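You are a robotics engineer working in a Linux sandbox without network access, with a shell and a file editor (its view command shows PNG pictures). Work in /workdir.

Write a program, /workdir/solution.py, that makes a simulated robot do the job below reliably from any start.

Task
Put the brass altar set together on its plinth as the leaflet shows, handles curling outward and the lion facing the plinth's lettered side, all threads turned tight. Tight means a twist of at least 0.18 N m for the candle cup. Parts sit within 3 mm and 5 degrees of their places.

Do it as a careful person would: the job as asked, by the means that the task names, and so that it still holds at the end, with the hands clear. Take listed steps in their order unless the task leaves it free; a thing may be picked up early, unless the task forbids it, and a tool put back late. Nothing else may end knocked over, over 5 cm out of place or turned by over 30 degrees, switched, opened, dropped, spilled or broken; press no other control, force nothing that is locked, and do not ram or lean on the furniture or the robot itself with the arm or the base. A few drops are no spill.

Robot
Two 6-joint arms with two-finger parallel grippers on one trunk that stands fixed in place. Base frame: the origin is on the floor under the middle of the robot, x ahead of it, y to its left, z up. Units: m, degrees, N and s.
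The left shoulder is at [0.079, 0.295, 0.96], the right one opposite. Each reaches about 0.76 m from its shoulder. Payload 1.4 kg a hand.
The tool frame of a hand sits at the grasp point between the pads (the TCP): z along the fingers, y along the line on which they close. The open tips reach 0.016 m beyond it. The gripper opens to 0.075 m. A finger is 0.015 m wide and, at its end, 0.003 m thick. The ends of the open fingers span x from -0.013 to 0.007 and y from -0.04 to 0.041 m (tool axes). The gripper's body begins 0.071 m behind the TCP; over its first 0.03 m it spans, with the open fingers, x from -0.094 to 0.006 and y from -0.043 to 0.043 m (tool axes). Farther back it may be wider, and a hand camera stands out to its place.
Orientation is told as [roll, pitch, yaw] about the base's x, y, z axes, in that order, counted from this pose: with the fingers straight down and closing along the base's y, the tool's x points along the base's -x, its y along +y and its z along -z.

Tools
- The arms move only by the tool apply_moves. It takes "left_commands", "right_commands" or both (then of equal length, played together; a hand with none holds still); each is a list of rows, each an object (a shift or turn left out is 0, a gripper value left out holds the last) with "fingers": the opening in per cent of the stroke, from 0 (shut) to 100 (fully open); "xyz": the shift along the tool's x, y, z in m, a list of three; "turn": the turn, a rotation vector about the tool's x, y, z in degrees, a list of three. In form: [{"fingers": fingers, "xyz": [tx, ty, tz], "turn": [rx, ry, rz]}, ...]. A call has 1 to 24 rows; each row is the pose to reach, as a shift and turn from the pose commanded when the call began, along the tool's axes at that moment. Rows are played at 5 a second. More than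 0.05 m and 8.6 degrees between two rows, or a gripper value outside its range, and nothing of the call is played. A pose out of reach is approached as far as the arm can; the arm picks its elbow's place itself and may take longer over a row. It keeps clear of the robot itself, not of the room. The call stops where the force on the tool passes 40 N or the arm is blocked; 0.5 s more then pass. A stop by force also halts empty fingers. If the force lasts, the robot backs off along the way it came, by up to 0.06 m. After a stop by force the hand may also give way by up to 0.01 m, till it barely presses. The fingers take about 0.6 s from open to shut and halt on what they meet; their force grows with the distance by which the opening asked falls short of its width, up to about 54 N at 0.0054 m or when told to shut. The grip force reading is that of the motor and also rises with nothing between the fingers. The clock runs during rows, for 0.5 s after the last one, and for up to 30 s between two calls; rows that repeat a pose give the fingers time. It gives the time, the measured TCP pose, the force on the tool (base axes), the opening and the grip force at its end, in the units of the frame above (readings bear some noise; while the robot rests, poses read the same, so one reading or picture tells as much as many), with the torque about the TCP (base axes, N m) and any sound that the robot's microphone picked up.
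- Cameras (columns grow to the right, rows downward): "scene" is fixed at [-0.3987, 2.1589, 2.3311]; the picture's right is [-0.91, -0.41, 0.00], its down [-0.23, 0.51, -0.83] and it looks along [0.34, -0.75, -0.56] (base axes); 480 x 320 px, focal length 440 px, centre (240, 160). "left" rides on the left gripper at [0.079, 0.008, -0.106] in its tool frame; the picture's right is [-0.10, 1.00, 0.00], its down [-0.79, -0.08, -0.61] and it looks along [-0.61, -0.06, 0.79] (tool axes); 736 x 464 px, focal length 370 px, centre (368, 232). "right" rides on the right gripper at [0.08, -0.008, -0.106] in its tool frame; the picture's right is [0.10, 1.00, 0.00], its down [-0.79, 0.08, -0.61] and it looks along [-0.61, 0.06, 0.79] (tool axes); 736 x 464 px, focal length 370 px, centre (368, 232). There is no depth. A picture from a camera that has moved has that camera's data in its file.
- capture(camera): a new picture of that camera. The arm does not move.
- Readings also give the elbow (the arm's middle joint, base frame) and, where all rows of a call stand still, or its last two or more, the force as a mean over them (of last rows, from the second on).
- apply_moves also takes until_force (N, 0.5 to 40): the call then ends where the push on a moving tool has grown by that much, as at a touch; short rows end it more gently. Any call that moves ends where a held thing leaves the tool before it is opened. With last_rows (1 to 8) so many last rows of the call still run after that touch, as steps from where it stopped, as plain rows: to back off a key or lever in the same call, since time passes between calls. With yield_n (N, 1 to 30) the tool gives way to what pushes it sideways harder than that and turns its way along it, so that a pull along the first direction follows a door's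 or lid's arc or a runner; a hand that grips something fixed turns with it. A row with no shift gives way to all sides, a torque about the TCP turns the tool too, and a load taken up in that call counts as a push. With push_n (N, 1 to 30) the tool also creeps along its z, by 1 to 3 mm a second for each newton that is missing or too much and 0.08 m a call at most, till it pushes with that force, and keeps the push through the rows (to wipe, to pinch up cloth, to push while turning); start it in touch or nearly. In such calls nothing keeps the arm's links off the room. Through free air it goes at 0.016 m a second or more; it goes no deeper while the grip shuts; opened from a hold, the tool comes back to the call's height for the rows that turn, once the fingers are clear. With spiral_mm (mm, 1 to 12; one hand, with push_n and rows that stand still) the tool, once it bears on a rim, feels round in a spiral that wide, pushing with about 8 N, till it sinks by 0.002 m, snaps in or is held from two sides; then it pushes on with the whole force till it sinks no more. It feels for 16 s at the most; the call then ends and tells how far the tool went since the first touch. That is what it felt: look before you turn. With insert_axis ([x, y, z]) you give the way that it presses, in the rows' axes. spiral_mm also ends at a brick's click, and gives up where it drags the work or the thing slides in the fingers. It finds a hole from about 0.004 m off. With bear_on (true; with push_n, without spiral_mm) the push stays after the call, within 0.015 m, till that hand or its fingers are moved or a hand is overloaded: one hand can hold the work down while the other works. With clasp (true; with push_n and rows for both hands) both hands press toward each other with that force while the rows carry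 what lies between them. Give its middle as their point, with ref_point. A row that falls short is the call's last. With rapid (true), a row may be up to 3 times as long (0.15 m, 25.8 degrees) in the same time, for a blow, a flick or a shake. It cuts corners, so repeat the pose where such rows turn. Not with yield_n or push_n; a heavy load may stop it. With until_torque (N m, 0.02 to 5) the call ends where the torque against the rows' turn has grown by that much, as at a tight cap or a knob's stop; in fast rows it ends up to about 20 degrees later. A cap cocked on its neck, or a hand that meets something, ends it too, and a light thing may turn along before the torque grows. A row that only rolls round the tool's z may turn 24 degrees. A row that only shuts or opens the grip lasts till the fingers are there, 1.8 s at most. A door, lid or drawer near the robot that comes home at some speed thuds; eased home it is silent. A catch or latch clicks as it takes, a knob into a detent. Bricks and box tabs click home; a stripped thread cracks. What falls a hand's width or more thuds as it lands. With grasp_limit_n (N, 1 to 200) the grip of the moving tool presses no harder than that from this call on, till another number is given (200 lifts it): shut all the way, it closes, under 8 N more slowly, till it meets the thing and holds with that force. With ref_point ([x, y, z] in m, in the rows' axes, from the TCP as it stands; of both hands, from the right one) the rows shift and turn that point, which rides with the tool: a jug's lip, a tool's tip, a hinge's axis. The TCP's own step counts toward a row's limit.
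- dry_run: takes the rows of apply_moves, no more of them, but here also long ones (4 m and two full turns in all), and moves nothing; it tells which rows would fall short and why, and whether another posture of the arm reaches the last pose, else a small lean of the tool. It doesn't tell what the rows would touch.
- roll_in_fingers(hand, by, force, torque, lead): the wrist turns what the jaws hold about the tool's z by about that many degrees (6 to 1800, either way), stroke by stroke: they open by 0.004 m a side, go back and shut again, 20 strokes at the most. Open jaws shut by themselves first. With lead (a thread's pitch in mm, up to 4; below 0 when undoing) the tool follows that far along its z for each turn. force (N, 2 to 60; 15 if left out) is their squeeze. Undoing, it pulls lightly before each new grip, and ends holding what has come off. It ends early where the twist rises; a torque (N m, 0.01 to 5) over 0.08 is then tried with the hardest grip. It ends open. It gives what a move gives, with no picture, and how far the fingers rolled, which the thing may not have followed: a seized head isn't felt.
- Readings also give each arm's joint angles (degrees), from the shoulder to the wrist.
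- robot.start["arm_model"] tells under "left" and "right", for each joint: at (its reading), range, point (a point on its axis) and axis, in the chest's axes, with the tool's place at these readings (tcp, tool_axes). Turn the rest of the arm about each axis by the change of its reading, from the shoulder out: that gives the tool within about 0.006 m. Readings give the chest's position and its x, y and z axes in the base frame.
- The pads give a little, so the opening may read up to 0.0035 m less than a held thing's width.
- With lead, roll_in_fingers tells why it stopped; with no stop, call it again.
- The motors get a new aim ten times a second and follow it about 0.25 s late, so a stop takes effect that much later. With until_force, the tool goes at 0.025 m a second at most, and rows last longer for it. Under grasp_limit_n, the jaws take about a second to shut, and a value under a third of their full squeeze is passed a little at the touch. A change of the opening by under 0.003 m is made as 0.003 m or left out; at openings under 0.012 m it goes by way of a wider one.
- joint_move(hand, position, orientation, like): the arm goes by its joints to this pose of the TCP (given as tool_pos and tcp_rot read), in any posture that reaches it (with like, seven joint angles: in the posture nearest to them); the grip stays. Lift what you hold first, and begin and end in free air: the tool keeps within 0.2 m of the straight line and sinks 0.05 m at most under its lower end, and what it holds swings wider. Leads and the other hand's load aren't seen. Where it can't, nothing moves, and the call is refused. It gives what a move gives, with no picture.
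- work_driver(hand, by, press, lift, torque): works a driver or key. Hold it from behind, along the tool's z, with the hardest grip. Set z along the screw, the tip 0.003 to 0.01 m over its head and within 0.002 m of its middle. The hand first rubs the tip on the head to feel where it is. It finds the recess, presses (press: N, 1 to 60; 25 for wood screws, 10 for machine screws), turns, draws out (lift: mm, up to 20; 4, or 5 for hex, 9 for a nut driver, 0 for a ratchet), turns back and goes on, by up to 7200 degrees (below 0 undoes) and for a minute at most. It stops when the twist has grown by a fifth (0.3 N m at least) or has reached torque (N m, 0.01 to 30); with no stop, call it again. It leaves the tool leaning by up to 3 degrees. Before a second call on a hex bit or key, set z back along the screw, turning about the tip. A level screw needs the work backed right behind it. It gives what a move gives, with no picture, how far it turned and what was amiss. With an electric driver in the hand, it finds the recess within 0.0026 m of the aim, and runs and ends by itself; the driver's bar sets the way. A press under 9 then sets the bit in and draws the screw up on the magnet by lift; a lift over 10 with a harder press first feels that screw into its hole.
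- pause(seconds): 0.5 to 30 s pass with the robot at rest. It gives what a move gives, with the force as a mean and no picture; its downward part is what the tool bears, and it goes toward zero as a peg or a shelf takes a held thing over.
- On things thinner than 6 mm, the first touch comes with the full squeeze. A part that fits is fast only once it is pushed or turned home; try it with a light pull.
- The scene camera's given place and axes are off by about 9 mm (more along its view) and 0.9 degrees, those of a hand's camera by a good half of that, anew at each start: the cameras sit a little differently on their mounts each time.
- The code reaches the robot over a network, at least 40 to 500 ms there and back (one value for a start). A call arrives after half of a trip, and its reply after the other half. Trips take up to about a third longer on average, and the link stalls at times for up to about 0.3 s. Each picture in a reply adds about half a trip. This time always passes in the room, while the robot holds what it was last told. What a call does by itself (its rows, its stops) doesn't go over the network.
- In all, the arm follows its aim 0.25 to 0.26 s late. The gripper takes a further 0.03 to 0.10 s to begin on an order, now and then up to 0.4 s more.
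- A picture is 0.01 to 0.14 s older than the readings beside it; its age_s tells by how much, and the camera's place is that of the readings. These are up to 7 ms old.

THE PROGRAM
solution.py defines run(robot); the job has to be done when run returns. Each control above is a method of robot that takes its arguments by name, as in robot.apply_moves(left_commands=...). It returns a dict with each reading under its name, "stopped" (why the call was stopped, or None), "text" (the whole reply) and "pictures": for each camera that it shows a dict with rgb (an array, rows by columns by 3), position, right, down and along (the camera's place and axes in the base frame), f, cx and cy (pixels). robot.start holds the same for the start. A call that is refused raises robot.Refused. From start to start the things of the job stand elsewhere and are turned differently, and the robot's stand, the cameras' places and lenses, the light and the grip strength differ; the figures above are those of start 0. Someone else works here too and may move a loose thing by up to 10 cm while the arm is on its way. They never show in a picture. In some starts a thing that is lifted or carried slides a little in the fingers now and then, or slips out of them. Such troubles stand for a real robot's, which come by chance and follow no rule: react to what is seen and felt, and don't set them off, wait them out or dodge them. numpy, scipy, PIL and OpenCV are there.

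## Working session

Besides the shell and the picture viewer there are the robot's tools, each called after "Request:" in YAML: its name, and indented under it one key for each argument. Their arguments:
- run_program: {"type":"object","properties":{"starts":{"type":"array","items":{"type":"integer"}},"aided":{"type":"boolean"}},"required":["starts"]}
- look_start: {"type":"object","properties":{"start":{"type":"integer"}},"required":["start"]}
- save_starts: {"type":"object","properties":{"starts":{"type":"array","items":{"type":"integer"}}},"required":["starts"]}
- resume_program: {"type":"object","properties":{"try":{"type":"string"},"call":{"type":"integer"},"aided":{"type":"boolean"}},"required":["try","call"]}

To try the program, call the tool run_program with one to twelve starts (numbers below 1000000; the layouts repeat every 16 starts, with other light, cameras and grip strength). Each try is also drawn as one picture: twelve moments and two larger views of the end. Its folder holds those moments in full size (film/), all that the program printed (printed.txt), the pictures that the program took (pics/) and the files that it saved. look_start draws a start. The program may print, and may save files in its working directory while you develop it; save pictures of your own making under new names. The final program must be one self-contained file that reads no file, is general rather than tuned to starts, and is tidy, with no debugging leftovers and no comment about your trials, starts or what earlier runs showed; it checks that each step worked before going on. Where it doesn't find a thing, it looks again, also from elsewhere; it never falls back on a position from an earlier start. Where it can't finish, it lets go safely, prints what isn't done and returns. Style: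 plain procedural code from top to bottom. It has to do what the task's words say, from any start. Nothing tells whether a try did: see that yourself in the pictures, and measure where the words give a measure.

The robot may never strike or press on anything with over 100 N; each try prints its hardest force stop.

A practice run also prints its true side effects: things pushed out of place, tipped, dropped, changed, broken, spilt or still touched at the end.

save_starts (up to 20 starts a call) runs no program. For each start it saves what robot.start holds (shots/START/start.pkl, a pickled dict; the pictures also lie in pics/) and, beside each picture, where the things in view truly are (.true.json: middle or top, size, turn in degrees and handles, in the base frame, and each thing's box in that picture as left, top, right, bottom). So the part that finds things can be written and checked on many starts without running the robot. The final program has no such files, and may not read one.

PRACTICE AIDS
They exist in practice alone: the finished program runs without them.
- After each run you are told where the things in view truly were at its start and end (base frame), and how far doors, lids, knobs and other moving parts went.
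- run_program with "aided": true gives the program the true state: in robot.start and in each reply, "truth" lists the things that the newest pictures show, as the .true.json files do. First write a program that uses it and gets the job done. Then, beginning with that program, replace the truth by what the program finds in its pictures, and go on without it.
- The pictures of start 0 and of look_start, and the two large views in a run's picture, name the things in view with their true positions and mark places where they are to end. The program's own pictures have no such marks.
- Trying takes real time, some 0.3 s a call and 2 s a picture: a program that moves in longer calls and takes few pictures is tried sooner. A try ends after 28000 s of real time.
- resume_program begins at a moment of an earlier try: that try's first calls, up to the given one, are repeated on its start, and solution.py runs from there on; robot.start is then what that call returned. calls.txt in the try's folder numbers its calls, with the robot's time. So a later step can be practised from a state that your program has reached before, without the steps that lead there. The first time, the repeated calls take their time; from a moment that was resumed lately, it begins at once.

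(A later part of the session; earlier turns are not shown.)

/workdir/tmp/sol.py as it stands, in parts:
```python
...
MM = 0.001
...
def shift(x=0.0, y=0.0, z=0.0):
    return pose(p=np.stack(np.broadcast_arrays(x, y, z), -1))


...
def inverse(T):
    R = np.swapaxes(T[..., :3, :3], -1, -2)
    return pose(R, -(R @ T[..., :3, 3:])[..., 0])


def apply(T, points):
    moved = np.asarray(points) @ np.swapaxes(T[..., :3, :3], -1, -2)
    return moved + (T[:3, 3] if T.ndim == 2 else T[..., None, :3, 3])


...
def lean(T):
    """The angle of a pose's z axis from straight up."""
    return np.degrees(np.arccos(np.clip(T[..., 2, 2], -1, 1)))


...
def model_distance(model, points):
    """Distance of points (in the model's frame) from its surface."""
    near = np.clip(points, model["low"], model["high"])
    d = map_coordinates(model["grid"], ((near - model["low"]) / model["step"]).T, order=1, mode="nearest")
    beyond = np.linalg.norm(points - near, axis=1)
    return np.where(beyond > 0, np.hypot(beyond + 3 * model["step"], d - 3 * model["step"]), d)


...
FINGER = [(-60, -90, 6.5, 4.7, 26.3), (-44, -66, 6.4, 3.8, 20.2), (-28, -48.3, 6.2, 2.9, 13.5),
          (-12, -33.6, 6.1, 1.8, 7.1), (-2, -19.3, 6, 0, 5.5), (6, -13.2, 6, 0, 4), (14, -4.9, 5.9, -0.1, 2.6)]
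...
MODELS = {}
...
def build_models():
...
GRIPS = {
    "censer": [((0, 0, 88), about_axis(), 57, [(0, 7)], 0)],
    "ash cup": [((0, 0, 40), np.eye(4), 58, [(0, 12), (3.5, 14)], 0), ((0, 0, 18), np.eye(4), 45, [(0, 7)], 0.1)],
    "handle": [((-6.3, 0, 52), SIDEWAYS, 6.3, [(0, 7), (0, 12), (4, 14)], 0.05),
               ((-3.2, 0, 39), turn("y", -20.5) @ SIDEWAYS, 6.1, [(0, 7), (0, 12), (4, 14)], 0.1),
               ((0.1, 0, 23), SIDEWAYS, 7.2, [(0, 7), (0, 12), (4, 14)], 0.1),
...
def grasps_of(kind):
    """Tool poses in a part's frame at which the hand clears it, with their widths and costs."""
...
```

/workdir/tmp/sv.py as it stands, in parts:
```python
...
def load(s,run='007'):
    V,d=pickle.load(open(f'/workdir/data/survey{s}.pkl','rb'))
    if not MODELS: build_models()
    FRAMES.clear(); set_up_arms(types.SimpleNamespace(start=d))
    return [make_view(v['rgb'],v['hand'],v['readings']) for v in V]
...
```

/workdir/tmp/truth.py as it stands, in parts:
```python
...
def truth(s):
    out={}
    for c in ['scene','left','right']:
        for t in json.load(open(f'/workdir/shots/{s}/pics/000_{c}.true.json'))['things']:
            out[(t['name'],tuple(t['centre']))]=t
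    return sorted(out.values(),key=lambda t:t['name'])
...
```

```bash
cd /workdir; cat dev/p8_skills.py dev/p9_run.py
```

```text
# ---------------------------------------------------------------- watching the work

NEARBY = np.eye(6) * np.radians(0.45) ** 2
IN_HAND = spread(2.5, 1.5, 2.5, 2.5, 4, 2.5)
LYING = spread(3, 3, 0.5, 0.6, 0.6, 2.5)
SEATED = spread(0.7, 0.7, 0.5, 0.5, 0.5, 1.5)
ANYHOW = spread(2.5, 2.5, 2.5, 2.5, 2.5, 4)


def looseness(name):
    """How far a thing may be from where it is thought to be."""
    parent = FRAMES[name]["parent"]
    return IN_HAND if parent in SIDES else LYING if parent == "table" else SEATED


def snapshot():
    return {name: dict(frame) for name, frame in FRAMES.items()}


def roll_back(frames):
    FRAMES.update({name: dict(frame) for name, frame in frames.items()})
    stage(STATE["readings"])


def search(views, ground, focus, cov, scale):
    """Bring the looking arms, then the part in focus, then the arm that holds it near to what the views show."""
    holder = FRAMES[focus]["parent"]
    for view in views:
        seek([view], ground, {view["hand"]: NEARBY}, scale, 300, 5)
    seek([view for view in views if view["hand"] == holder] or views, [focus], {focus: cov}, 2 * scale, 400, 6)
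    if holder in SIDES and len(views) > 1:
        seek(views, ground + [focus], {holder: NEARBY}, scale, 300, 5)


def observe(hands, focus, wide=False, cov=None):
    """Correct the looking arms and the things in sight by fresh pictures. Returns what fit does.

    A wide look starts from several guesses and keeps the one that agrees best."""
    views, cov = [look(hand) for hand in hands], looseness(focus) if cov is None else cov
    dump(views, focus, (wide, cov), globals())  # DEV
    near = [name for name in known() if np.linalg.norm((world(name) - world(focus))[:3, 3]) < 0.22]
    ground = [name for name in near if lineage(name)[-1] == "table" and name != focus]
    free = {**{hand: NEARBY for hand in hands}, **{name: looseness(name) for name in ground}, focus: cov}
    before, results = snapshot(), []
    for scale in (0, 0.6, 1.0, 2.0) if wide else (0,):
        roll_back(before)
        if scale >= 1:
            nudge_all(hands, -np.array([FRAMES[hand]["drift"] for hand in hands]))
        if scale:
            search(views, ground + PLINTH, focus, cov, scale)
        found = fit(views, ground + [focus] + PLINTH, free, (4.0, 2.5, 1.6, 1.0))
        strain = sum(FRAMES[name]["drift"] @ np.linalg.solve(free[name], FRAMES[name]["drift"]) for name in free)
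        results.append((agreement(found) + 0.5 * found[focus][0] + 0.3 * found[focus][2] - 0.001 * strain, found, snapshot()))
        if len(results) > 1 and not any(share < 0.65 and count > 30 for share, count, _ in found.values()):
            break
    _, found, frames = max(results, key=lambda result: result[0])
    roll_back(frames)
    trace("  see", np.array([r[0] for r in results]), " ".join("%s %.2f/%d" % (n, f[0], f[1]) for n, f in found.items() if f[1]), *[np.degrees(FRAMES[h]["drift"]) for h in hands], FRAMES[focus]["drift"] * [1e3, 1e3, 1e3, 57, 57, 57])  # DEV
    snap(views, focus, globals())  # DEV
    return found


def amiss(result, least=40):
    """Whether a fit had enough of a thing in view to tell that it is not there."""
    return result[0] < 0.45 and result[1] > least


def watch(hand, target, tools):
    """Bring the other hand's camera to see where a hand works. Returns the hands that can look."""
    T = watching_pose(other(hand), target, np.array(tools))
    if T is None:
        park(other(hand))
        return [hand]
    travel(other(hand), T)
    return [hand, other(hand)]


# ---------------------------------------------------------------- taking and releasing


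def holds(hand):
    return -0.006 < ARMS[hand]["opening"] - ARMS[hand]["width"] < 0.003 and ARMS[hand]["opening"] > 0.002


def approach(hand, name, aim, width):
    """Bring open fingers round a part; aim gives the tool's pose for the part as it is seen."""
    move_fingers(hand, opening_for(width))
    travel(hand, aim() @ shift(z=-BACK_OFF))
    for back in (BACK_OFF, 0.024):
        settle(hand, aim() @ shift(z=-back), 0.004)
        before = aim()
        if amiss(observe([hand], name, wide=back == BACK_OFF)[name], 10):
            raise Lost(name, "is not where it was")
        if gap(before, aim())[0] > 0.008:
            raise Setback("the %s is not quite where it was" % name)
    for back in (0.018, 0.006):
        settle(hand, aim() @ shift(z=-back), 0.0015, 2)
    settle(hand, aim(), 0.0012, 3)
    trace("grasp error", to_twist(inverse(aim()) @ world(hand)) * [1e3, 1e3, 1e3, 57, 57, 57])  # DEV


def grip_on(hand, name, width):
    ARMS[hand]["width"] = width
    move_fingers(hand, 0)
    trace("closed", 1e3 * ARMS[hand]["opening"], 1e3 * width, STATE["reply"][hand + "_grasp_force"])  # DEV
    if not holds(hand):
        let_go(hand)
        raise Setback("the fingers did not close on the %s" % name)


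def take(name, grip):
    """Grip a part, from where it lies or from the other hand."""
    hand, grasp, giver = grip["hand"], grip["grasp"], FRAMES[name]["parent"]
    if giver not in SIDES:
        park(other(hand))
    STATE["failures"].append((name, hand, grip["listed"]))
    approach(hand, name, lambda: world(name) @ grasp, grip["width"])
    grip_on(hand, name, grip["width"])
    STATE["failures"].pop()
    T = world(name)
    put(name, shift(*(inverse(world(hand)) @ T @ grasp)[1, 3] * -world(hand)[:3, 1]) @ T, hand)
    if giver in SIDES:
        let_go(giver)
    else:
        glide(hand, shift(z=0.025) @ world(hand), 0.008)
    check_held([hand], name)


def check_held(hands, name):
    """See how a part sits in the fingers of the first hand."""
    before = FRAMES[name]["rel"]
    if not holds(hands[0]):
        raise Lost(name, "has left the fingers")
    if amiss(observe(hands, name, wide=True)[name], 10):
        raise Lost(name, "has shifted in the fingers")
    put(name, world(name), hands[0])
    distance, degrees = gap(before, FRAMES[name]["rel"])
    if distance > 0.012 or degrees > 9:
        raise Setback("the %s has slid in the fingers" % name)


def let_go(hand):
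    """Open the fingers and draw them back."""
    move_fingers(hand, opening_for(ARMS[hand]["width"]))
    start = world(hand)
    glide(hand, start @ shift(z=-0.016), 0.006)
    glide(hand, start @ shift(z=-BACK_OFF))


def release(hands, name):
    """Let a part go and see where it has come to rest."""
    put(name, world(name), "table")
    let_go(hands[0])
    if amiss(observe(hands, name, True, ANYHOW)[name], 10):
        raise Lost(name, "has not stayed where it was put")
    put(name, world(name), "table")


# ---------------------------------------------------------------- setting down and seating


def tool_for(name, T):
    return T @ inverse(FRAMES[name]["rel"])


def lower(hand, name, T, beyond, force):
    """Lower a held part to a pose's height and somewhat beyond, till it meets something."""
    left = world(name)[2, 3] - T[2, 3]
    for _ in range(4):
        stopped = play(hand, between(world(hand), shift(z=-left - beyond) @ world(hand), 0.003), until_force=force)
        trace("lowered", (world(name) - T)[:3, 3] * 1e3, STATE["reply"][hand + "_ft_force"])  # DEV
        before, left = left, world(name)[2, 3] - T[2, 3]
        if not stopped or left < 0.0005 or before - left < 0.001:
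            break


def set_down(hand, name, T):
    """Put a held part on the table."""
    travel(hand, tool_for(name, shift(z=0.02) @ T))
    check_held([hand], name)
    settle(hand, tool_for(name, shift(z=0.007) @ T), 0.003)
    lower(hand, name, T, 0.008, 5)
    release([hand], name)
    lay_down(name)


def misfit(name, T):
    """How far a part's middle is from where it would be at a pose, and by how much it is turned."""
    kind = PARTS[name]
    centre, like = MODELS[kind]["centre"], T @ symmetries(kind)
    degrees = lean(inverse(T) @ world(name)) if FOLDS[kind] > 4 else min(gap(world(name), P)[1] for P in like)
    return np.linalg.norm(apply(world(name), centre) - apply(T, centre)), degrees


def sits_well(name, T):
    distance, degrees = misfit(name, T)
    return distance < 0.003 and degrees < 3.5


def height_at_rest(name):
    """A candle cup stays on top of its thread until it is screwed down."""
    return 0.005 * (PARTS[name] == "candle cup")


def count_as_seated(name):
    put(name, shift(z=height_at_rest(name)) @ goal_of(name), PLACES[name][0])
    STATE["tight"].discard(name)


def hover(hand, name, T):
    """Bring a held part exactly over a pose, coming from above."""
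    for height in (0.003, 0.0025, 0.002, 0.0018, 0.0016, 0.0014, 0.0012):
        glide(hand, tool_for(name, shift(z=height) @ T))
        error = (world(name) - T)[:3, 3]
        trace("  hover", error * 1e3, gap(world(name), T)[1])  # DEV
        if np.hypot(*error[:2]) < 0.0007 and error[2] < 0.004:
            break


def seat(hand, name, T):
    """Lower a held part into its place, feeling for it anew if it stays on the rim, and let it go there."""
    parent, _, depth = PLACES[name]
    rel, random = inverse(world(parent)) @ T, np.random.default_rng(len(STATE["failures"]))
    rest = height_at_rest(name)

    def aim(height):
        return shift(z=height) @ world(parent) @ rel
    above = tool_for(name, aim(depth + 0.02))
    hands = watch(hand, aim(depth)[:3, 3], [tool_for(name, aim(depth)), above, tool_for(name, T) @ shift(z=-BACK_OFF)])
    travel(hand, above)
    check_held(hands, name)
    for attempt in range(7):
        settle(hand, tool_for(name, aim(depth + 0.006)), 0.002, 3)
        found = observe(hands, name)
        if not holds(hand) or amiss(found[name]):
            raise Lost(name, "has shifted in the fingers")
        if amiss(found.get(parent, (0, 0))):
            raise Lost(parent, "is not where it was")
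        hover(hand, name, shift(*random.normal(0, 0.0003 * attempt, 2)) @ aim(depth))
        lower(hand, name, aim(rest), 0.005, 6)
        observe(hands, name)
        trace("seated?", (world(name) - aim(rest))[:3, 3] * 1e3, gap(world(name), aim(0))[1])  # DEV
        if (world(name) - aim(rest))[2, 3] < 0.0025:
            break
        glide(hand, shift(z=(aim(depth + 0.009) - world(name))[2, 3]) @ world(hand), 0.005)
        check_held(hands, name)
    else:
        raise Setback("the %s does not go into its place" % name)
    release(hands, name)
    trace("PLACED", name, np.array(misfit(name, aim(rest))) * [1e3, 1])  # DEV
    if not sits_well(name, aim(rest)):
        raise Setback("the %s does not sit well" % name)
    count_as_seated(name)


# ---------------------------------------------------------------- screwing

TIGHT = 0.36


def twist(hand):
    return STATE["reply"][hand + "_ft_torque"][2]


def tighten(hand, name, idle):
    """Turn a gripped cup on in small steps; tells whether the twist has grown enough over its idle reading."""
    start, axis = world(hand), shift(*goal_of(name)[:3, 3])
    for degrees in range(2, 21, 2):
        T = axis @ turn("z", -degrees) @ inverse(axis) @ start
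        if solve_joints(hand, T)[1] < 1:
            break
        glide(hand, T)
        trace("  twist", degrees, twist(hand), idle)  # DEV
        if twist(hand) - idle > TIGHT:
            return True
    return False


def screw_tight(name):
    """Turn a cup that rests on its stud down, stroke by stroke, till it is tight."""
    hand, stroke = best_stroke(name)
    if hand is None:
        raise Setback("no hand can turn the %s" % name)

    def arc(height=0.0):
        return shift(*goal_of(name)[:3, 3]) @ shift(z=height) @ stroke
    trace("SCREW", hand, 4 * len(stroke), 180 - lean(stroke[0]))  # DEV
    park(other(hand))
    approach(hand, name, lambda: arc()[0], CUP_WIDTH)
    idle, tight = [0.04], False
    for count in range(2400 // (4 * len(stroke)) + 3):
        settle(hand, arc()[0], 0.0015, 3)
        grip_on(hand, name, CUP_WIDTH)
        if play(hand, arc(-0.001)[2::2], until_torque=0.12):
            tight = tighten(hand, name, np.median(idle))
        else:
            idle.append(twist(hand))
        trace("  stroke", count, idle[-1], STATE["reply"][hand + "_ft_force"])  # DEV
        move_fingers(hand, opening_for(CUP_WIDTH))
        if tight:
            break
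        if count == 0:
            observe([hand], name)
        reached = np.argmax(np.sum(stroke[:, :3, :3] * world(hand)[:3, :3], (1, 2)))
        if play(hand, arc()[reached % 2:reached + 1:2][::-1]):
            raise Setback("the hand was stopped on its way round the %s" % name)
    let_go(hand)
    put(name, goal_of(name), PLACES[name][0])
    observe([hand], name, cov=spread(0.5, 0.5, 3, 0.5, 0.5, 1))
    trace("SCREWED", name, tight, misfit(name, goal_of(name))[0] * 1e3)  # DEV
    if not tight or misfit(name, goal_of(name))[0] > 0.003:
        raise Setback("the %s is not yet down and tight" % name)
    STATE["tight"].add(name)
# ---------------------------------------------------------------- recovering


def forget(name):
    trace("forget", name)  # DEV
    for part in [part for part in known() if name in lineage(part)]:
        del FRAMES[part]


def put_away(hand):
    """Set whatever a hand holds down on a free spot, feeling for the table."""
    name = held(hand)
    if holds(hand):
        model, turns = FRAMES[name]["model"], turn("z", np.arange(0, 360, 15)) @ pose(world(name)[:3, :3])
        low = apply(turns[0], model["hull"])[:, 2].min() - apply(turns[0], model["centre"])[2]
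        poses = combine(shift(*np.transpose(free_spots(name, 20))), shift(z=-low), turns, shift(*-model["centre"]))
        widths = np.full(len(poses), ARMS[hand]["width"])
        costs = stance_costs(hand, tool_for(name, shift(z=0.01) @ poses), widths, name, 0.04)
        costs += np.linalg.norm((poses - world(name))[:, :3, 3], axis=1) + np.arange(len(poses)) / len(poses)
        if not np.isfinite(costs.min()):
            raise Setback("there is no spot for the %s" % name)
        park(other(hand))
        travel(hand, tool_for(name, shift(z=0.04) @ poses[costs.argmin()]))
        lower(hand, name, poses[costs.argmin()], 0.02, 6)
    put(name, world(name), "table")
    STATE["doubted"].add(name)
    let_go(hand)


def refind_plinth(views):
    """Make sure of the plinth's place, and search for it if it has been moved."""
    riders = [name for name in known() if "plinth" in lineage(name)] + PLINTH
    if sum(lock_on(dict(view), riders) for view in views) > 1 and "plinth" not in STATE["doubted"]:
        return
    sightings = sight_plinth(views)
    if sightings:
        seen = np.median([T for _, T in sightings], 0)
        put("plinth", shift(*seen[:2, 3], table_height()) @ turn("z", heading(seen[:, 0])), "table")
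        fit([dict(view) for view, _ in sightings], riders, {"plinth": ON_TABLE}, (6.0, 4.0, 2.5, 1.6), 0.4)


def confirm(views, name, T):
    """Whether a part is to be seen at or near a pose; if so it is taken to be there."""
    frame = FRAMES.get(name)
    add_frame(name, "table", inverse(world("table")) @ T, PARTS[name])
    share, count, inner = best_fit(views, name, [T], 4 * ANYHOW)
    trace("  confirm", name, share, count, inner)  # DEV
    if share > 0.7 and count > 40:
        put(name, world(name), "table")
        return True
    FRAMES.pop(name)
    FRAMES.update({name: frame} if frame else {})
    return False


def review(views):
    """Check every part against a round of views, and search them for those that are not where they were."""
    refind_plinth(views)
    trusted = [name for name in known() if name not in STATE["doubted"]]
    views = [view for view in views if lock_on(view, trusted + PLINTH)]
    if not views:
        return False
    free = {"plinth": LYING, **{name: looseness(name) for name in known()}}
    found = fit(views, known() + PLINTH, free, (2.5, 1.6, 1.0), 0.3)
    trace("review", len(views), " ".join("%s %.2f/%d" % (n, f[0], f[1]) for n, f in found.items()))  # DEV
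    for name in PARTS:
        if name in FRAMES and (name in STATE["doubted"] or amiss(found[name])):
            if confirm(views, name, world(name)):
                STATE["doubted"].discard(name)
            else:
                forget(name)
        based = PLACES[name][0] == "plinth" or seated(PLACES[name][0])
        if based and not seated(name):
            T = shift(z=height_at_rest(name)) @ goal_of(name)
            if (name in FRAMES or confirm(views, name, T)) and sits_well(name, T):
                count_as_seated(name)
    identify(views)
    for name in known():
        if FRAMES[name]["parent"] == "table":
            lay_down(name)
    STATE["doubted"].clear()
    return not missing()


def survey():
    """Look over the whole table, from other places each time, until every part is accounted for."""
    STATE["surveys"] += 1
    nudge_all(SIDES, -np.array([FRAMES[hand]["drift"] for hand in SIDES]))
    for hand in SIDES:
        if held(hand):
            put_away(hand)
        move_fingers(hand, STROKE)
    attempt = STATE["surveys"] - 1
    if not review(look_round("left", attempt) + look_round("right", attempt)):
        raise Lost(" and the ".join(missing()) or "plinth", "cannot be found")


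# ---------------------------------------------------------------- the job


def carry_out(name, move):
    """Take a part and carry it as far as one planned move goes."""
    hand = move["grip"]["hand"]
    trace("MOVE", name, hand, move["to"], move["cost"], 1e3 * move["grip"]["width"], 180 - lean(world(name) @ move["grip"]["grasp"]), 180 - lean(move["pose"] @ move["grip"]["grasp"]))  # DEV
    if not np.isfinite(move["cost"]):
        raise Lost(name, "cannot be brought to its place from where it seems to be")
    if held(hand) != name:
        take(name, move["grip"])
    if move["to"] == "table":
        set_down(hand, name, move["pose"])
    elif move["to"] == "other hand":
        park(other(hand))
        travel(hand, tool_for(name, move["pose"]))
        check_held([hand], name)
        take(name, move["taker"])
    else:
        seat(hand, name, move["pose"])


def unfinished():
    return [name for name in PARTS if not seated(name) or PARTS[name] == "candle cup" and name not in STATE["tight"]]


def next_step():
    """Do the next thing that the leaflet asks for, or first fetch a part that it would put out of reach."""
    left = unfinished()
    checkpoint(left[0], globals())  # DEV
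    if seated(left[0]):
        return screw_tight(left[0])
    holding = [held(hand) for hand in SIDES if held(hand)]
    for k, name in enumerate(left):
        move = k and not holding and not seated(name) and plan_ahead(name, left[:k])
        if move:
            return carry_out(name, move)
    name = (holding + left)[0]
    if name != left[0]:
        return survey()
    carry_out(name, plan(name))


def run(robot):
    build_models()
    robot = Spy(robot)  # DEV
    if not resumed(robot, globals()):  # DEV
        set_up_arms(robot)
        STATE.update(failures=[], tight=set(), doubted=set(), surveys=0)
        for hand in SIDES:
            move_fingers(hand, STROKE)
        calibrate(look_round("left") + look_round("right"))
        pair_off()
    if experiment(globals()): return  # DEV
    setbacks, unsure, checked = [], bool(missing()), False
    while len(setbacks) < 12 and (unfinished() or not checked):
        try:
            if unsure or not unfinished():
                survey()
                unsure, checked = False, not unfinished()
            else:
                next_step()
        except Setback as setback:
            trace("SETBACK", setback)  # DEV
            print("Setback:", setback)
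            setbacks.append(unfinished()[:1])
            if isinstance(setback, Lost):
                STATE["doubted"].add(setback.name)
            unsure = unsure or isinstance(setback, Lost) or setbacks.count(setbacks[-1]) % 3 == 0
    for hand in SIDES:
        park(hand)
    print("Not done: " + ", ".join(unfinished()) if unfinished() else "The altar set is put together.")
```

```bash
cd /workdir; cat dev/devtools.py dev/build.py dev/p0_dev.py; cat tmp/sv.py tmp/t4.py tmp/t14.py tmp/all4.sh tmp/res.sh
```

```text
"""dev-only helpers"""
import pickle, time, os, sys
import numpy as np, cv2
cv2.setNumThreads(1)
np.set_printoptions(precision=2,suppress=True,linewidth=200)
LOG=dict(f=None,t0=time.time(),n=0,t=0,echo=False)
def trace(*a):
    a=[('%.2f'%x if isinstance(x,(float,np.floating)) else x) for x in a]
    if LOG['echo']: return print('[%.1f]'%(time.time()-LOG['t0']),*a)
    if LOG['f'] is None: LOG['f']=open('trace.txt','w')
    print('[%d %.0f %.0f]'%(LOG['n'],LOG['t'],time.time()-LOG['t0']),*a,file=LOG['f'],flush=True)
class Spy:
    def __init__(s,robot): s.r=robot; s.start=robot.start; s.Refused=robot.Refused
    def __getattr__(s,k):
        def f(**kw):
            LOG['n']+=1; r=getattr(s.r,k)(**kw); LOG['t']=r.get('time',LOG['t']); LOG['last']=r
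            if k!='capture' and 'left_ft_force' in r:
                if 'c' not in LOG: LOG['c']=open('calls.log','w')
                h='right' if 'right_commands' in kw or kw.get('hand')=='right' else 'left'
                print(LOG['n'],h,len(kw.get(h+'_commands',[])),*[r[h+x] for x in('_ft_force','_ft_torque','_joint angles','_opening')],(r['stopped'] or '')[:60],file=LOG['c'],flush=True)
            return r
        return f
def snap(views,focus,G):
    """overlay pictures, upright"""
    if LOG['echo']: return
    os.makedirs('snaps',exist_ok=True); c0=time.process_time()
    for k,v in enumerate(G['each'](views)):
        im=v['rgb'][:,:,::-1].copy()
        for n in G['known']()+G['PLINTH']:
            l=G['outline'](v,n,4)
            if l:
                for u,o in zip(l['u'],l['outer']): cv2.circle(im,tuple(np.int32(u*16)),12,(255,255,0) if o else (255,0,255),-1,cv2.LINE_AA,4)
        im=im[::-1,::-1].copy(); cv2.putText(im,'%d %s'%(LOG['n'],focus),(5,455),0,0.7,(0,0,255),2)
        cv2.imwrite('snaps/%04d%s.jpg'%(LOG['n'],'abcdefghijklmnop'[k]),im)
def checkpoint(tag,G):
    if LOG['echo']: return
    os.makedirs('ck',exist_ok=True)
    F={n:{k:x for k,x in f.items() if k!='model'} for n,f in G['FRAMES'].items()}
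    S={k:x for k,x in G['STATE'].items() if k not in('robot','reply')}
    pickle.dump((F,G['ARMS'],S,LOG['n']),open('ck/%04d.pkl'%LOG['n'],'wb')); trace('CK',tag)
def load_ck(path,G):
    F,A,S,n,*rest=pickle.load(open(path,'rb')); G['FRAMES'].clear()
    for k,f in F.items(): G['FRAMES'][k]=dict(f,model=G['MODELS'].get(f['kind']))
    G['ARMS'].update(A); G['STATE'].update(S); LOG['n']=n; return rest
def resumed(robot,G):
    if not robot.start['time']>0.5: return False
    load_ck(open('/workdir/tmp/resume.txt').read().strip(),G); G['STATE']['robot']=robot; G['take_readings'](robot.start); [a.pop('aimed',None) for a in G['ARMS'].values()]; return True
def dump(views,focus,wide,G):
    if LOG['echo']: return
    os.makedirs('obs',exist_ok=True)
    F={n:{k:x for k,x in f.items() if k!='model'} for n,f in G['FRAMES'].items()}
    S={k:x for k,x in G['STATE'].items() if k not in('robot','reply')}
    pickle.dump((F,G['ARMS'],S,LOG['n'],[(cv2.imencode('.png',v['rgb'])[1],v['hand'],v['readings']) for v in views],focus,wide),open('obs/%04d.pkl'%LOG['n'],'wb'))
def experiment(G):
    if not os.path.exists('/workdir/tmp/exp_on'): return False
    exec(open('/workdir/tmp/exp.py').read(),G); return True
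import glob,sys,re
final='final' in sys.argv
s='\n'.join(open(f).read().strip('\n')+'\n\n' for f in sorted(glob.glob('/workdir/dev/p[0-9]_*.py')))
if final: s=''.join(l for l in s.splitlines(True) if '# DEV' not in l)
s=re.sub(r'\n{4,}','\n\n\n',s).strip('\n')+'\n'
open('/workdir/solution.py' if final or 'go' in sys.argv else '/workdir/tmp/sol.py','w').write(s)
if 'go' in sys.argv: open('/workdir/tmp/sol.py','w').write(s)
import os; os.environ['OPENBLAS_NUM_THREADS']='1'  # DEV
import sys; sys.path.insert(0,'/workdir/dev')  # DEV
from devtools import trace, Spy, snap, checkpoint, resumed, dump, experiment  # DEV
import os; os.environ['OPENBLAS_NUM_THREADS']='1'
import sys,pickle,types,glob,time
os.system('python3 /workdir/dev/build.py')
sys.path.insert(0,'/workdir/tmp')
from sol import *
import devtools; devtools.LOG['echo']=True
from truth import truth
def load(s,run='007'):
    V,d=pickle.load(open(f'/workdir/data/survey{s}.pkl','rb'))
    if not MODELS: build_models()
    FRAMES.clear(); set_up_arms(types.SimpleNamespace(start=d))
    return [make_view(v['rgb'],v['hand'],v['readings']) for v in V]
def sheet(ims,out,cols):
    ims=list(ims)
    while len(ims)%cols: ims.append(np.zeros_like(ims[0]))
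    cv2.imwrite(out,np.vstack([np.hstack(ims[r:r+cols]) for r in range(0,len(ims),cols)]))
def half(i,f=0.62): return cv2.resize(i[::-1,::-1],None,fx=f,fy=f,interpolation=cv2.INTER_AREA)
def draw(v,names=None,sc=1):
    it=each([v]); next(it); im=cv2.resize(v['rgb'][:,:,::-1],None,fx=sc,fy=sc,interpolation=cv2.INTER_CUBIC)
    for n in names or [b for b in bodies() if b!='leaflet']:
        l=outline(v,n,2.5)
        if l:
            for u,o in zip(l['u'],l['outer']): cv2.circle(im,tuple(np.int32(((u+0.5)*sc-0.5)*16)),8*sc//2+4,(255,255,0) if o else (255,0,255),-1,cv2.LINE_AA,4)
    stage(STATE['readings']); return im
def true_poses(T):
    out=[]
    for t in T:
        k=[k for k in list(FOLDS)+['plinth'] if k in t['name']]
        if not k: continue
        k=k[0]; c=shift(*t['centre'])
        if k=='handle': P=c@turn('z',t['yaw'])@turn('x',t['tilt'])@shift(-.0059,0,-.0415)
        elif k=='candle cup' and t['tilt']>20: P=c@turn('z',t['yaw']-90)@turn('x',t['tilt'])@shift(0,0,-.0185)
        else: P=c@turn('z',t['yaw'])@shift(0,0,-t['size'][2]/2)
        out.append((k,P))
    return out
def compare(s):
    P=true_poses(truth(s)); A=[p for k,p in P if k=='plinth'][0]; X=A@inverse(world('plinth')); o=[]
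    for n in PARTS:
        if n not in FRAMES: o.append(n+' MISSING'); continue
        k=PARTS[n]; W=X@world(n); c=MODELS[k]['centre']
        p=min([p for kk,p in P if kk==k],key=lambda p:np.linalg.norm(apply(p,c)-apply(W,c)))
        a=np.degrees(np.arccos(np.clip(p[:3,2]@W[:3,2],-1,1))) if FOLDS[k]>4 else min(gap(p,W@S)[1] for S in symmetries(k))
        d=1e3*(apply(W,c)-apply(p,c))
        if np.abs(d).max()>2.5 or a>3: o.append('%s %s %.0f'%(n,','.join('%.0f'%x for x in d),a))
    print(s,'plinth off',np.round(1e3*(world('plinth')-A)[:3,3]),round(heading(X[:,0]),1),*[joint_errors(h).round(1) for h in SIDES],' | '.join(o),end='')
def restore(s):
    V=load(s); F,sl,top,er=pickle.load(open(f'/workdir/tmp/st{s}.pkl','rb'))
    for n,f in F.items(): FRAMES[n]=dict(f,model=MODELS.get(f['kind']))
    for v,x in zip(V,sl): v['slack']=x
    STATE['failures']=[]; STATE['top']=top; stage(STATE['readings']); return V
def true_scene(s):
    d=pickle.load(open(f'/workdir/shots/{s}/start.pkl','rb'))
    if not MODELS: build_models()
    FRAMES.clear(); set_up_arms(types.SimpleNamespace(start=d)); STATE['failures']=[]
    P=true_poses(truth(s))
    for k,T in P:
        n=k if k in PARTS or k=='plinth' else (k+' 1' if k+' 1' not in FRAMES else k+' 2')
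        add_frame(n,'table',inverse(world('table'))@T,k)
    add_frame('rings','plinth',np.eye(4),'rings')
    p=world('plinth'); front=min(min(world(n)[0,3] for n in PARTS if n in FRAMES)-0.01,p[0,3]-0.2)
    STATE['top']=np.array([[front,-0.52],[0.95,-0.52],[0.95,0.75],[front,0.75]])
    add_frame('leaflet','table',shift(max(p[0,3]+0.23,max(world(n)[0,3] for n in PARTS if n in FRAMES and abs(world(n)[1,3]-0.24)<0.24)+0.15),0.24),'leaflet')
    for n in PARTS:
        if n in FRAMES: lay_down(n)
def replay(run,n,kind='obs'):
    import sol
    if not MODELS: build_models()
    r=devtools.load_ck(glob.glob('/workdir/runs/%s*/%s/%04d.pkl'%(run,kind,n))[0],vars(sol)); stage(STATE['readings'])
    if r: return [make_view(cv2.imdecode(b,1),h,q) for b,h,q in r[0]],r[1],r[2]
from sv import *
def desc(n,m):
    g=m['grip']; a=180-lean(world(n)@g['grasp']); b=180-lean(m['pose']@g['grasp'])
    return ' %s%.1f w%.0f %.0f>%s%.0f'%(g['hand'][0].upper(),m['cost'],g['width']*1e3,a,m['to'][0],b)
for s in map(int,sys.argv[1:]):
    restore(s); out=[]; t0=time.time(); pair_off(); L=list(PARTS)
    for i,n in enumerate(L):
        for j in range(i+1,len(L)):
            m=plan_ahead(L[j],L[i:j])
            if m: out.append('FETCH '+L[j]+desc(L[j],m)); put(L[j],m['pose'],'table')
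        o=n+':'
        for it in range(5):
            m=plan(n)
            if not np.isfinite(m['cost']): o+=' FAIL'; break
            o+=desc(n,m)
            if m['to']=='place': break
            if m['to']=='table': put(n,m['pose'],'table')
            else:
                k=m['taker']; put(n,world(k['hand'])@inverse(k['grasp']),k['hand']); ARMS[k['hand']].update({'width':k['width']})
        put(n,goal_of(n)@(shift(z=0.008) if 'candle cup' in n else np.eye(4)),PLACES[n][0]); out.append(o)
    print(s,round(time.time()-t0),'|'.join(out).replace('candlestick ','st').replace('candle cup ','cup').replace('drip pan ','pan').replace('handle ','h'),flush=True)
from sv import *
def topview(mark=None,sc=700):
    im=np.full((int(0.75*sc),int(1.3*sc),3),40,np.uint8)
    px=lambda p:np.int32(np.c_[(0.7-p[:,1])*sc,(0.95-p[:,0])*sc])
    cv2.fillConvexPoly(im,px(STATE['top']),(60,80,50))
    for n in sorted(obstacles(),key=lambda n:n not in PLINTH):
        col=(0,0,255) if n==mark else (60,60,120) if FRAMES[n]['model']['paint']=='wood' else (220,220,220) if n=='leaflet' else (40,190,220)
        for u in px(apply(world(n),FRAMES[n]['model']['skin'])): cv2.circle(im,tuple(map(int,u)),1,col,-1)
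    return im
def advance(s,n):
    restore(s); pair_off()
    for m in PARTS:
        if m==n: break
        put(m,goal_of(m)@(shift(z=0.005) if 'candle cup' in m else np.eye(4)),PLACES[m][0])
if __name__=='__main__':
  ims=[]
  for a in sys.argv[1:]:
    s,n=a.split(':'); s=int(s); advance(s,n); g=grasps_of(PARTS[n]); N=len(g[0])
    st=taking_costs(n).min(0); go=station_costs(n,goal_of(n)[None],g,PLACES[n][2]+0.02)[0].min(0)
    print(s,n,world(n)[:3,3],'take L/R',np.isfinite(st[:N]).sum(),np.isfinite(st[N:]).sum(),st.min(),'place L/R',np.isfinite(go[:N]).sum(),np.isfinite(go[N:]).sum(),go.min(),'spots',len(free_spots(n)))
    im=topview(n); cv2.putText(im,a,(10,30),0,0.9,(255,255,255),2); ims.append(im)
  sheet(ims,'tmp/m.png',2)
cd /workdir
(python3 tmp/t4.py 0 1 2 3 4 5 6 7 > tmp/o1.txt 2>&1 &  sleep 2; python3 tmp/t4.py 8 9 10 11 12 13 14 15 > tmp/o2.txt 2>&1; wait); cat tmp/o1.txt tmp/o2.txt
# res.sh RUN CALL : prepare resume
ls /workdir/runs/$1*/ck/$(printf %04d $2).pkl > /workdir/tmp/resume.txt; cat /workdir/tmp/resume.txt; python3 /workdir/dev/build.py go
```

```bash
cd /workdir; cat tmp/truth.py; python3 - <<'E'
import sys; sys.path.insert(0,'tmp')
from truth import truth
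import numpy as np
for s in range(16):
    T=truth(s); o=[]
    for t in T:
        c=np.array(t['centre']); d=min(np.hypot(c[0]-0.06,c[1]-0.3),np.hypot(c[0]-0.06,c[1]+0.3))
        if d>0.58 or 'plinth' in t['name']: o.append('%s(%.2f,%.2f,y%d) d%.3f'%(t['name'][-14:],c[0],c[1],t['yaw'],d))
    print(s,' | '.join(o))
E
```

```text
import json,glob,pickle
def truth(s):
    out={}
    for c in ['scene','left','right']:
        for t in json.load(open(f'/workdir/shots/{s}/pics/000_{c}.true.json'))['things']:
            out[(t['name'],tuple(t['centre']))]=t
    return sorted(out.values(),key=lambda t:t['name'])
if __name__=='__main__':
  for s in range(16):
    d=pickle.load(open(f'/workdir/shots/{s}/start.pkl','rb'))
    print('== start',s,'L',d['left_tool_pos'],'R',d['right_tool_pos'],'chest',d['chest position'],'scene',d['pictures']['scene']['position'],d['pictures']['scene']['rgb'].shape,d['pictures']['left']['f'],d['pictures']['right']['f'], 'head' in d['text'])
    print('  '+'; '.join(f"{t['name'].split()[-1] if t['name']!='copper ash cup' else 'ash'} {t['centre'][0]:.3f},{t['centre'][1]:.3f},{t['centre'][2]:.3f} y{t['yaw']:.0f} t{t['tilt']}" for t in truth(s)))
0 brass censer(0.65,0.49,y-75) d0.621 | candle cup(0.74,0.09,y85) d0.714 | wooden plinth(0.58,0.15,y-89) d0.537
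1 ss candlestick(0.70,-0.01,y-130) d0.703 | ss candlestick(0.70,-0.19,y5) d0.652 | brass censer(0.63,0.50,y140) d0.606 | wooden plinth(0.56,0.20,y-90) d0.505
2 ss candlestick(0.66,-0.05,y53) d0.653 | ss candlestick(0.72,-0.25,y-12) d0.665 | copper ash cup(0.70,0.07,y158) d0.678 | wooden plinth(0.53,0.02,y-90) d0.545
3 ss candlestick(0.64,-0.19,y137) d0.587 | brass censer(0.66,0.33,y-81) d0.600 | curled handle(0.65,0.11,y111) d0.620 | wooden plinth(0.51,0.15,y-90) d0.470
4 drip pan(0.68,-0.01,y-126) d0.685 | drip pan(0.70,-0.29,y59) d0.638 | wooden plinth(0.51,0.11,y-89) d0.492
5 ss candlestick(0.70,-0.05,y10) d0.684 | ss candlestick(0.71,0.08,y-117) d0.685 | candle cup(0.65,-0.13,y77) d0.617 | wooden plinth(0.53,0.10,y-89) d0.514
6 ss candlestick(0.67,-0.13,y-152) d0.629 | brass censer(0.71,0.25,y42) d0.649 | curled handle(0.63,0.45,y-50) d0.593 | wooden plinth(0.56,0.15,y-90) d0.517
7 wooden plinth(0.62,0.07,y-105) d0.610
8 ss candlestick(0.63,0.01,y-154) d0.640 | wooden plinth(0.44,0.21,y-98) d0.387
9 copper ash cup(0.62,0.11,y-102) d0.591 | drip pan(0.63,-0.04,y81) d0.627 | wooden plinth(0.48,0.06,y-88) d0.482
10 ss candlestick(0.69,-0.16,y-12) d0.651 | candle cup(0.60,-0.01,y162) d0.615 | leaflet(0.73,0.24,y-90) d0.674 | wooden plinth(0.51,0.15,y-90) d0.470
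11 brass censer(0.66,0.51,y155) d0.638 | drip pan(0.65,0.16,y173) d0.610 | wooden plinth(0.48,0.18,y-85) d0.435
12 wooden plinth(0.47,0.09,y-90) d0.459
13 ss candlestick(0.68,-0.05,y113) d0.669 | lion lid(0.68,0.20,y71) d0.624 | wooden plinth(0.55,0.12,y-89) d0.526
14 brass censer(0.69,0.55,y150) d0.675 | copper ash cup(0.67,0.27,y162) d0.610 | drip pan(0.66,0.10,y154) d0.632 | wooden plinth(0.51,0.20,y-90) d0.456
15 brass censer(0.69,0.41,y-91) d0.641 | candle cup(0.60,0.04,y99) d0.603 | wooden plinth(0.50,0.13,y-90) d0.470
```

View /workdir/start0/pics/000_scene.png

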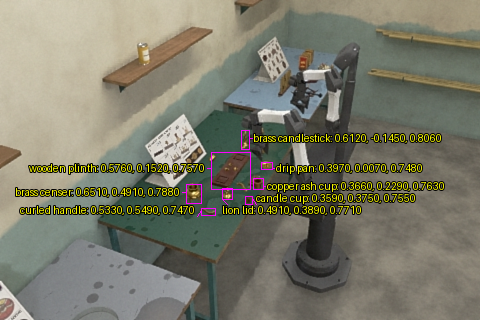

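```bash
cd /workdir; grep -v -e '  see' -e hover -e '  try' -e sight -e '  lock' -e CK -e stopped -e lowered runs/019_start9/trace.txt | grep -A6 -m2 'MOVE candlestick'; cat > tmp/a.py <<'E'
from sv import *
build_models()
for kind in GRIPS:
    t0=time.time(); T,W,C=grasps_of(kind); t1=time.time()-t0; sk=MODELS[kind]['skin']
    d=np.array([min(model_distance(MODELS[f],apply(inverse(t@shift(y=s*w/2)),sk)).min() for f,s in(('finger +',1),('finger -',-1))) for t,w in zip(T,W)])*1e3
    for w in np.unique(W):
        k=W==w; print(kind,'%.1f'%(w*1e3),k.sum(),np.percentile(d[k],[0,10,50,90,100]).round(1),'%.1fs'%t1)
    if kind=='candlestick':
        k=(W<0.016); tl=np.round(180-lean(T)); 
        for a in np.unique(tl[k]): print(a,np.unique(d[k&(tl==a)].round(0)))
E
cd tmp; python3 a.py
```

```text
censer 57.0 454 [-1.3 -0.7 -0.6 -0.1  0.2] 0.1s
ash cup 45.0 21 [-0.2 -0.2 -0.2 -0.1 -0.1] 0.0s
ash cup 58.0 76 [-0.1 -0.1 -0.1 -0.1 -0.1] 0.0s
handle 6.1 52 [-1.1 -0.9 -0.  -0.  -0. ] 0.1s
handle 6.3 43 [-1.5 -0.7 -0.7 -0.7 -0.4] 0.1s
handle 7.2 143 [-1.3 -0.4 -0.3 -0.2 -0.2] 0.1s
handle 11.2 196 [-1.  -0.1 -0.1  0.2  0.3] 0.1s
handle 14.0 152 [0. 0. 0. 0. 0.] 0.1s
handle 15.0 61 [-0.1 -0.1 -0.1 -0.  -0. ] 0.1s
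lid 20.0 49 [-0.5 -0.5 -0.5 -0.5 -0.5] 0.1s
lid 58.0 912 [-0.2 -0.2 -0.   0.1  0.2] 0.1s
candlestick 15.6 73 [-1.8 -0.7 -0.2 -0.  -0. ] 0.1s
candlestick 24.0 161 [-0.3 -0.2 -0.2  0.1  0.1] 0.1s
candlestick 25.0 117 [-0.5 -0.5 -0.4 -0.3 -0.3] 0.1s
30.0 [-2. -1.]
40.0 [-1. -0.]
50.0 [-0.]
60.0 [-0.]
70.0 [-0.]
80.0 [-1. -0.]
90.0 [-1. -0.]
100.0 [-1. -0.]
110.0 [-0.]
120.0 [-0.]
130.0 [-0.]
140.0 [-0.]
150.0 [-1.]
drip pan 23.8 20 [-0.2 -0.2 -0.2 -0.2 -0.2] 0.0s
drip pan 72.0 31 [-0.1 -0.1 -0.1 -0.  -0. ] 0.0s
candle cup 29.5 76 [-1.1 -1.  -0.1 -0.1 -0.1] 0.0s
candle cup 37.0 38 [-0.1 -0.1 -0.1 -0.1 -0.1] 0.0s
```

```bash
cd /workdir; ls runs | tail -12; grep -n -B8 -A3 'closed 20\.0\|closed 19\.9\|closed 20\.1' runs/019_start*/trace.txt | cut -c1-260 | head -50
```

```text
013_start2
014_start2
015_start2
016_start2
017_start2
018_start2
019_start2
019_start9
020_start2
021_start2
022_start2
023_start2
runs/019_start2/trace.txt-434-[484 819 1030]   lock right 0.68 [-0.19  0.75 -0.47 -0.49  0.07  0.28]
runs/019_start2/trace.txt-435-[484 819 1034] review 11 censer 0.73/490 ash cup 0.91/40 handle 1 0.98/191 handle 2 0.97/308 lid 0.88/138 candlestick 1 0.80/507 candlestick 2 0.90/641 drip pan 1 0.90/414 drip pan 2 0.90/303 candle cup 1 0.97/227 candle cup 2 0.9
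runs/019_start2/trace.txt-436-[484 819 1035]   confirm candlestick 1 0.91 512 0.86
runs/019_start2/trace.txt-437-[484 819 1035] CK candlestick 1
runs/019_start2/trace.txt-438-[484 819 1036] MOVE candlestick 1 right place 0.17 15.60 40.00 40.02
runs/019_start2/trace.txt-439-[487 853 1059]   see [1.47 1.46 1.47 1.46] censer 0.55/122 drip pan 2 0.93/40 candle cup 1 0.95/59 candlestick 1 0.95/124 plinth 0.85/23 rings 0.57/88 [-0.23  0.32 -0.04 -0.24  0.23 -0.19] [-1.64 -0.42 -0.   -0.03  0.08 -0.  ]
runs/019_start2/trace.txt-440-[489 857 1063]   see [1.43] censer 0.38/101 drip pan 2 0.94/44 candle cup 1 0.94/65 candlestick 1 0.95/125 plinth 0.82/25 rings 0.55/114 [-0.2   0.43 -0.13 -0.3   0.22 -0.34] [-1.63 -0.29  0.01 -0.05  0.15 -0.03]
runs/019_start2/trace.txt-441-[493 862 1066] grasp error [ 0.53  0.26  0.48 -0.04  0.19  0.12]
runs/019_start2/trace.txt:442:[494 863 1067] closed 20.00 15.60 60.10
runs/019_start2/trace.txt-443-[497 867 1070] SETBACK the fingers did not close on the candlestick 1
runs/019_start2/trace.txt-444-[497 867 1070] CK candlestick 1
runs/019_start2/trace.txt-445-[497 867 1071] MOVE candlestick 1 right place 0.53 25.00 39.87 39.80
```

```bash
cd /workdir/tmp; cat > a.py <<'E'
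from sv import *
build_models()
L=np.array(FINGER)*MM
T,W,C=grasps_of('candlestick'); sk=MODELS['candlestick']['p']
k=(W<0.016); tl=np.round(180-lean(T))
for t,a in list(zip(T[k],tl[k]))[:26]:
    p=apply(inverse(t),sk); b,f,i=(np.interp(p[:,2],L[:,0],L[:,j]) for j in(1,2,3))
    m=(p[:,0]>b)&(p[:,0]<f)&(p[:,2]<0.015)&(p[:,2]>-0.06)
    need=2*(np.abs(p[:,1])-i)*m; print(a,t[:3,0].round(2),round(need.max()*1e3,1),(p[need.argmax()]*1e3).round(1))
E
python3 a.py
```

```text
150.0 [ 0.87  0.   -0.5 ] 17.9 [  5.9  10.7 -12.1]
140.0 [ 0.77  0.   -0.64] 16.7 [ 5.9  8.4 -1.8]
130.0 [ 0.64  0.   -0.77] 16.3 [6.  8.1 0.6]
120.0 [ 0.5   0.   -0.87] 16.1 [-7.4  8.  11.3]
110.0 [ 0.34  0.   -0.94] 16.3 [-9.3  8.1  9.3]
100.0 [ 0.17  0.   -0.98] 16.9 [-14.1   8.5   4.5]
90.0 [-0.  0.  1.] 17.8 [-14.1  -8.9   4.3]
80.0 [0.17 0.   0.98] 16.8 [-10.6  -8.4   7.7]
70.0 [0.34 0.   0.94] 16.6 [-9.4 -8.3  9.3]
60.0 [0.5  0.   0.87] 16.5 [-7.5 -8.2 11.3]
50.0 [0.64 0.   0.77] 16.3 [-6.  -8.1 12. ]
40.0 [0.77 0.   0.64] 17.7 [  5.8 -10.1  -9.1]
30.0 [0.87 0.   0.5 ] 20.9 [ 5.9 11.7 -8.6]
140.0 [ 0.74  0.2  -0.64] 16.7 [ 5.9  8.4 -1.8]
130.0 [ 0.62  0.17 -0.77] 16.3 [ 6.  -8.1  0.6]
120.0 [ 0.48  0.13 -0.87] 16.1 [-7.4  8.  11.3]
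110.0 [ 0.33  0.09 -0.94] 16.3 [-9.3  8.1  9.3]
100.0 [ 0.17  0.04 -0.98] 16.9 [-14.1   8.5   4.5]
90.0 [-0.  0.  1.] 17.8 [-14.1  -8.9   4.3]
80.0 [0.17 0.04 0.98] 16.8 [-10.6  -8.4   7.7]
70.0 [0.33 0.09 0.94] 16.6 [-9.4 -8.3  9.3]
60.0 [0.48 0.13 0.87] 16.5 [-7.5 -8.2 11.3]
50.0 [0.62 0.17 0.77] 16.3 [-6.  -8.1 12. ]
40.0 [0.74 0.2  0.64] 17.7 [  5.8 -10.1  -9.1]
30.0 [0.84 0.22 0.5 ] 20.9 [ 5.9 11.7 -8.6]
140.0 [ 0.66  0.38 -0.64] 16.7 [ 5.9  8.4 -1.8]
```

```bash
cd /workdir/tmp; python3 - <<'E'
import pickle,glob,json
d=pickle.load(open('/workdir/shots/3/start.pkl','rb'))
print({k:v for k,v in d['pictures']['left'].items() if k!='rgb'}); print(d['left_tcp_rot'],d['left_tool_pos'],d['left_joint angles'])
f=sorted(glob.glob('/workdir/runs/019_start2/pics/*.json')); print(len(f)); print(open(f[10]).read()[:600])
E
du -sh /workdir/runs; df -h /workdir | tail -1
```

```text
{'position': array([0.2368, 0.2437, 1.0713]), 'right': array([0.1033, 0.9946, 0.003 ]), 'down': array([ 0.783 , -0.0832,  0.6164]), 'along': array([ 0.6134, -0.0613, -0.7875]), 'f': 370.1, 'cx': 368.0, 'cy': 232.0, 'age_s': 0.022}
[0.2, -0.2, -0.2] [0.3172, 0.2366, 0.9654] [12.0, 7.7, 0.0, 99.6, 72.5, 90.2, 11.8]
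196
{"position": [0.2782, -0.4551, 1.0719], "right": [0.0779, 0.9963, -0.0378], "down": [0.5129, -0.0076, 0.8584], "along": [0.8549, -0.0863, -0.5116], "f": 370.1, "cx": 368.0, "cy": 232.0, "age_s": 0.103}
1.1G	/workdir/runs
/dev/vda        252G  2.9G   79G   4% /
```

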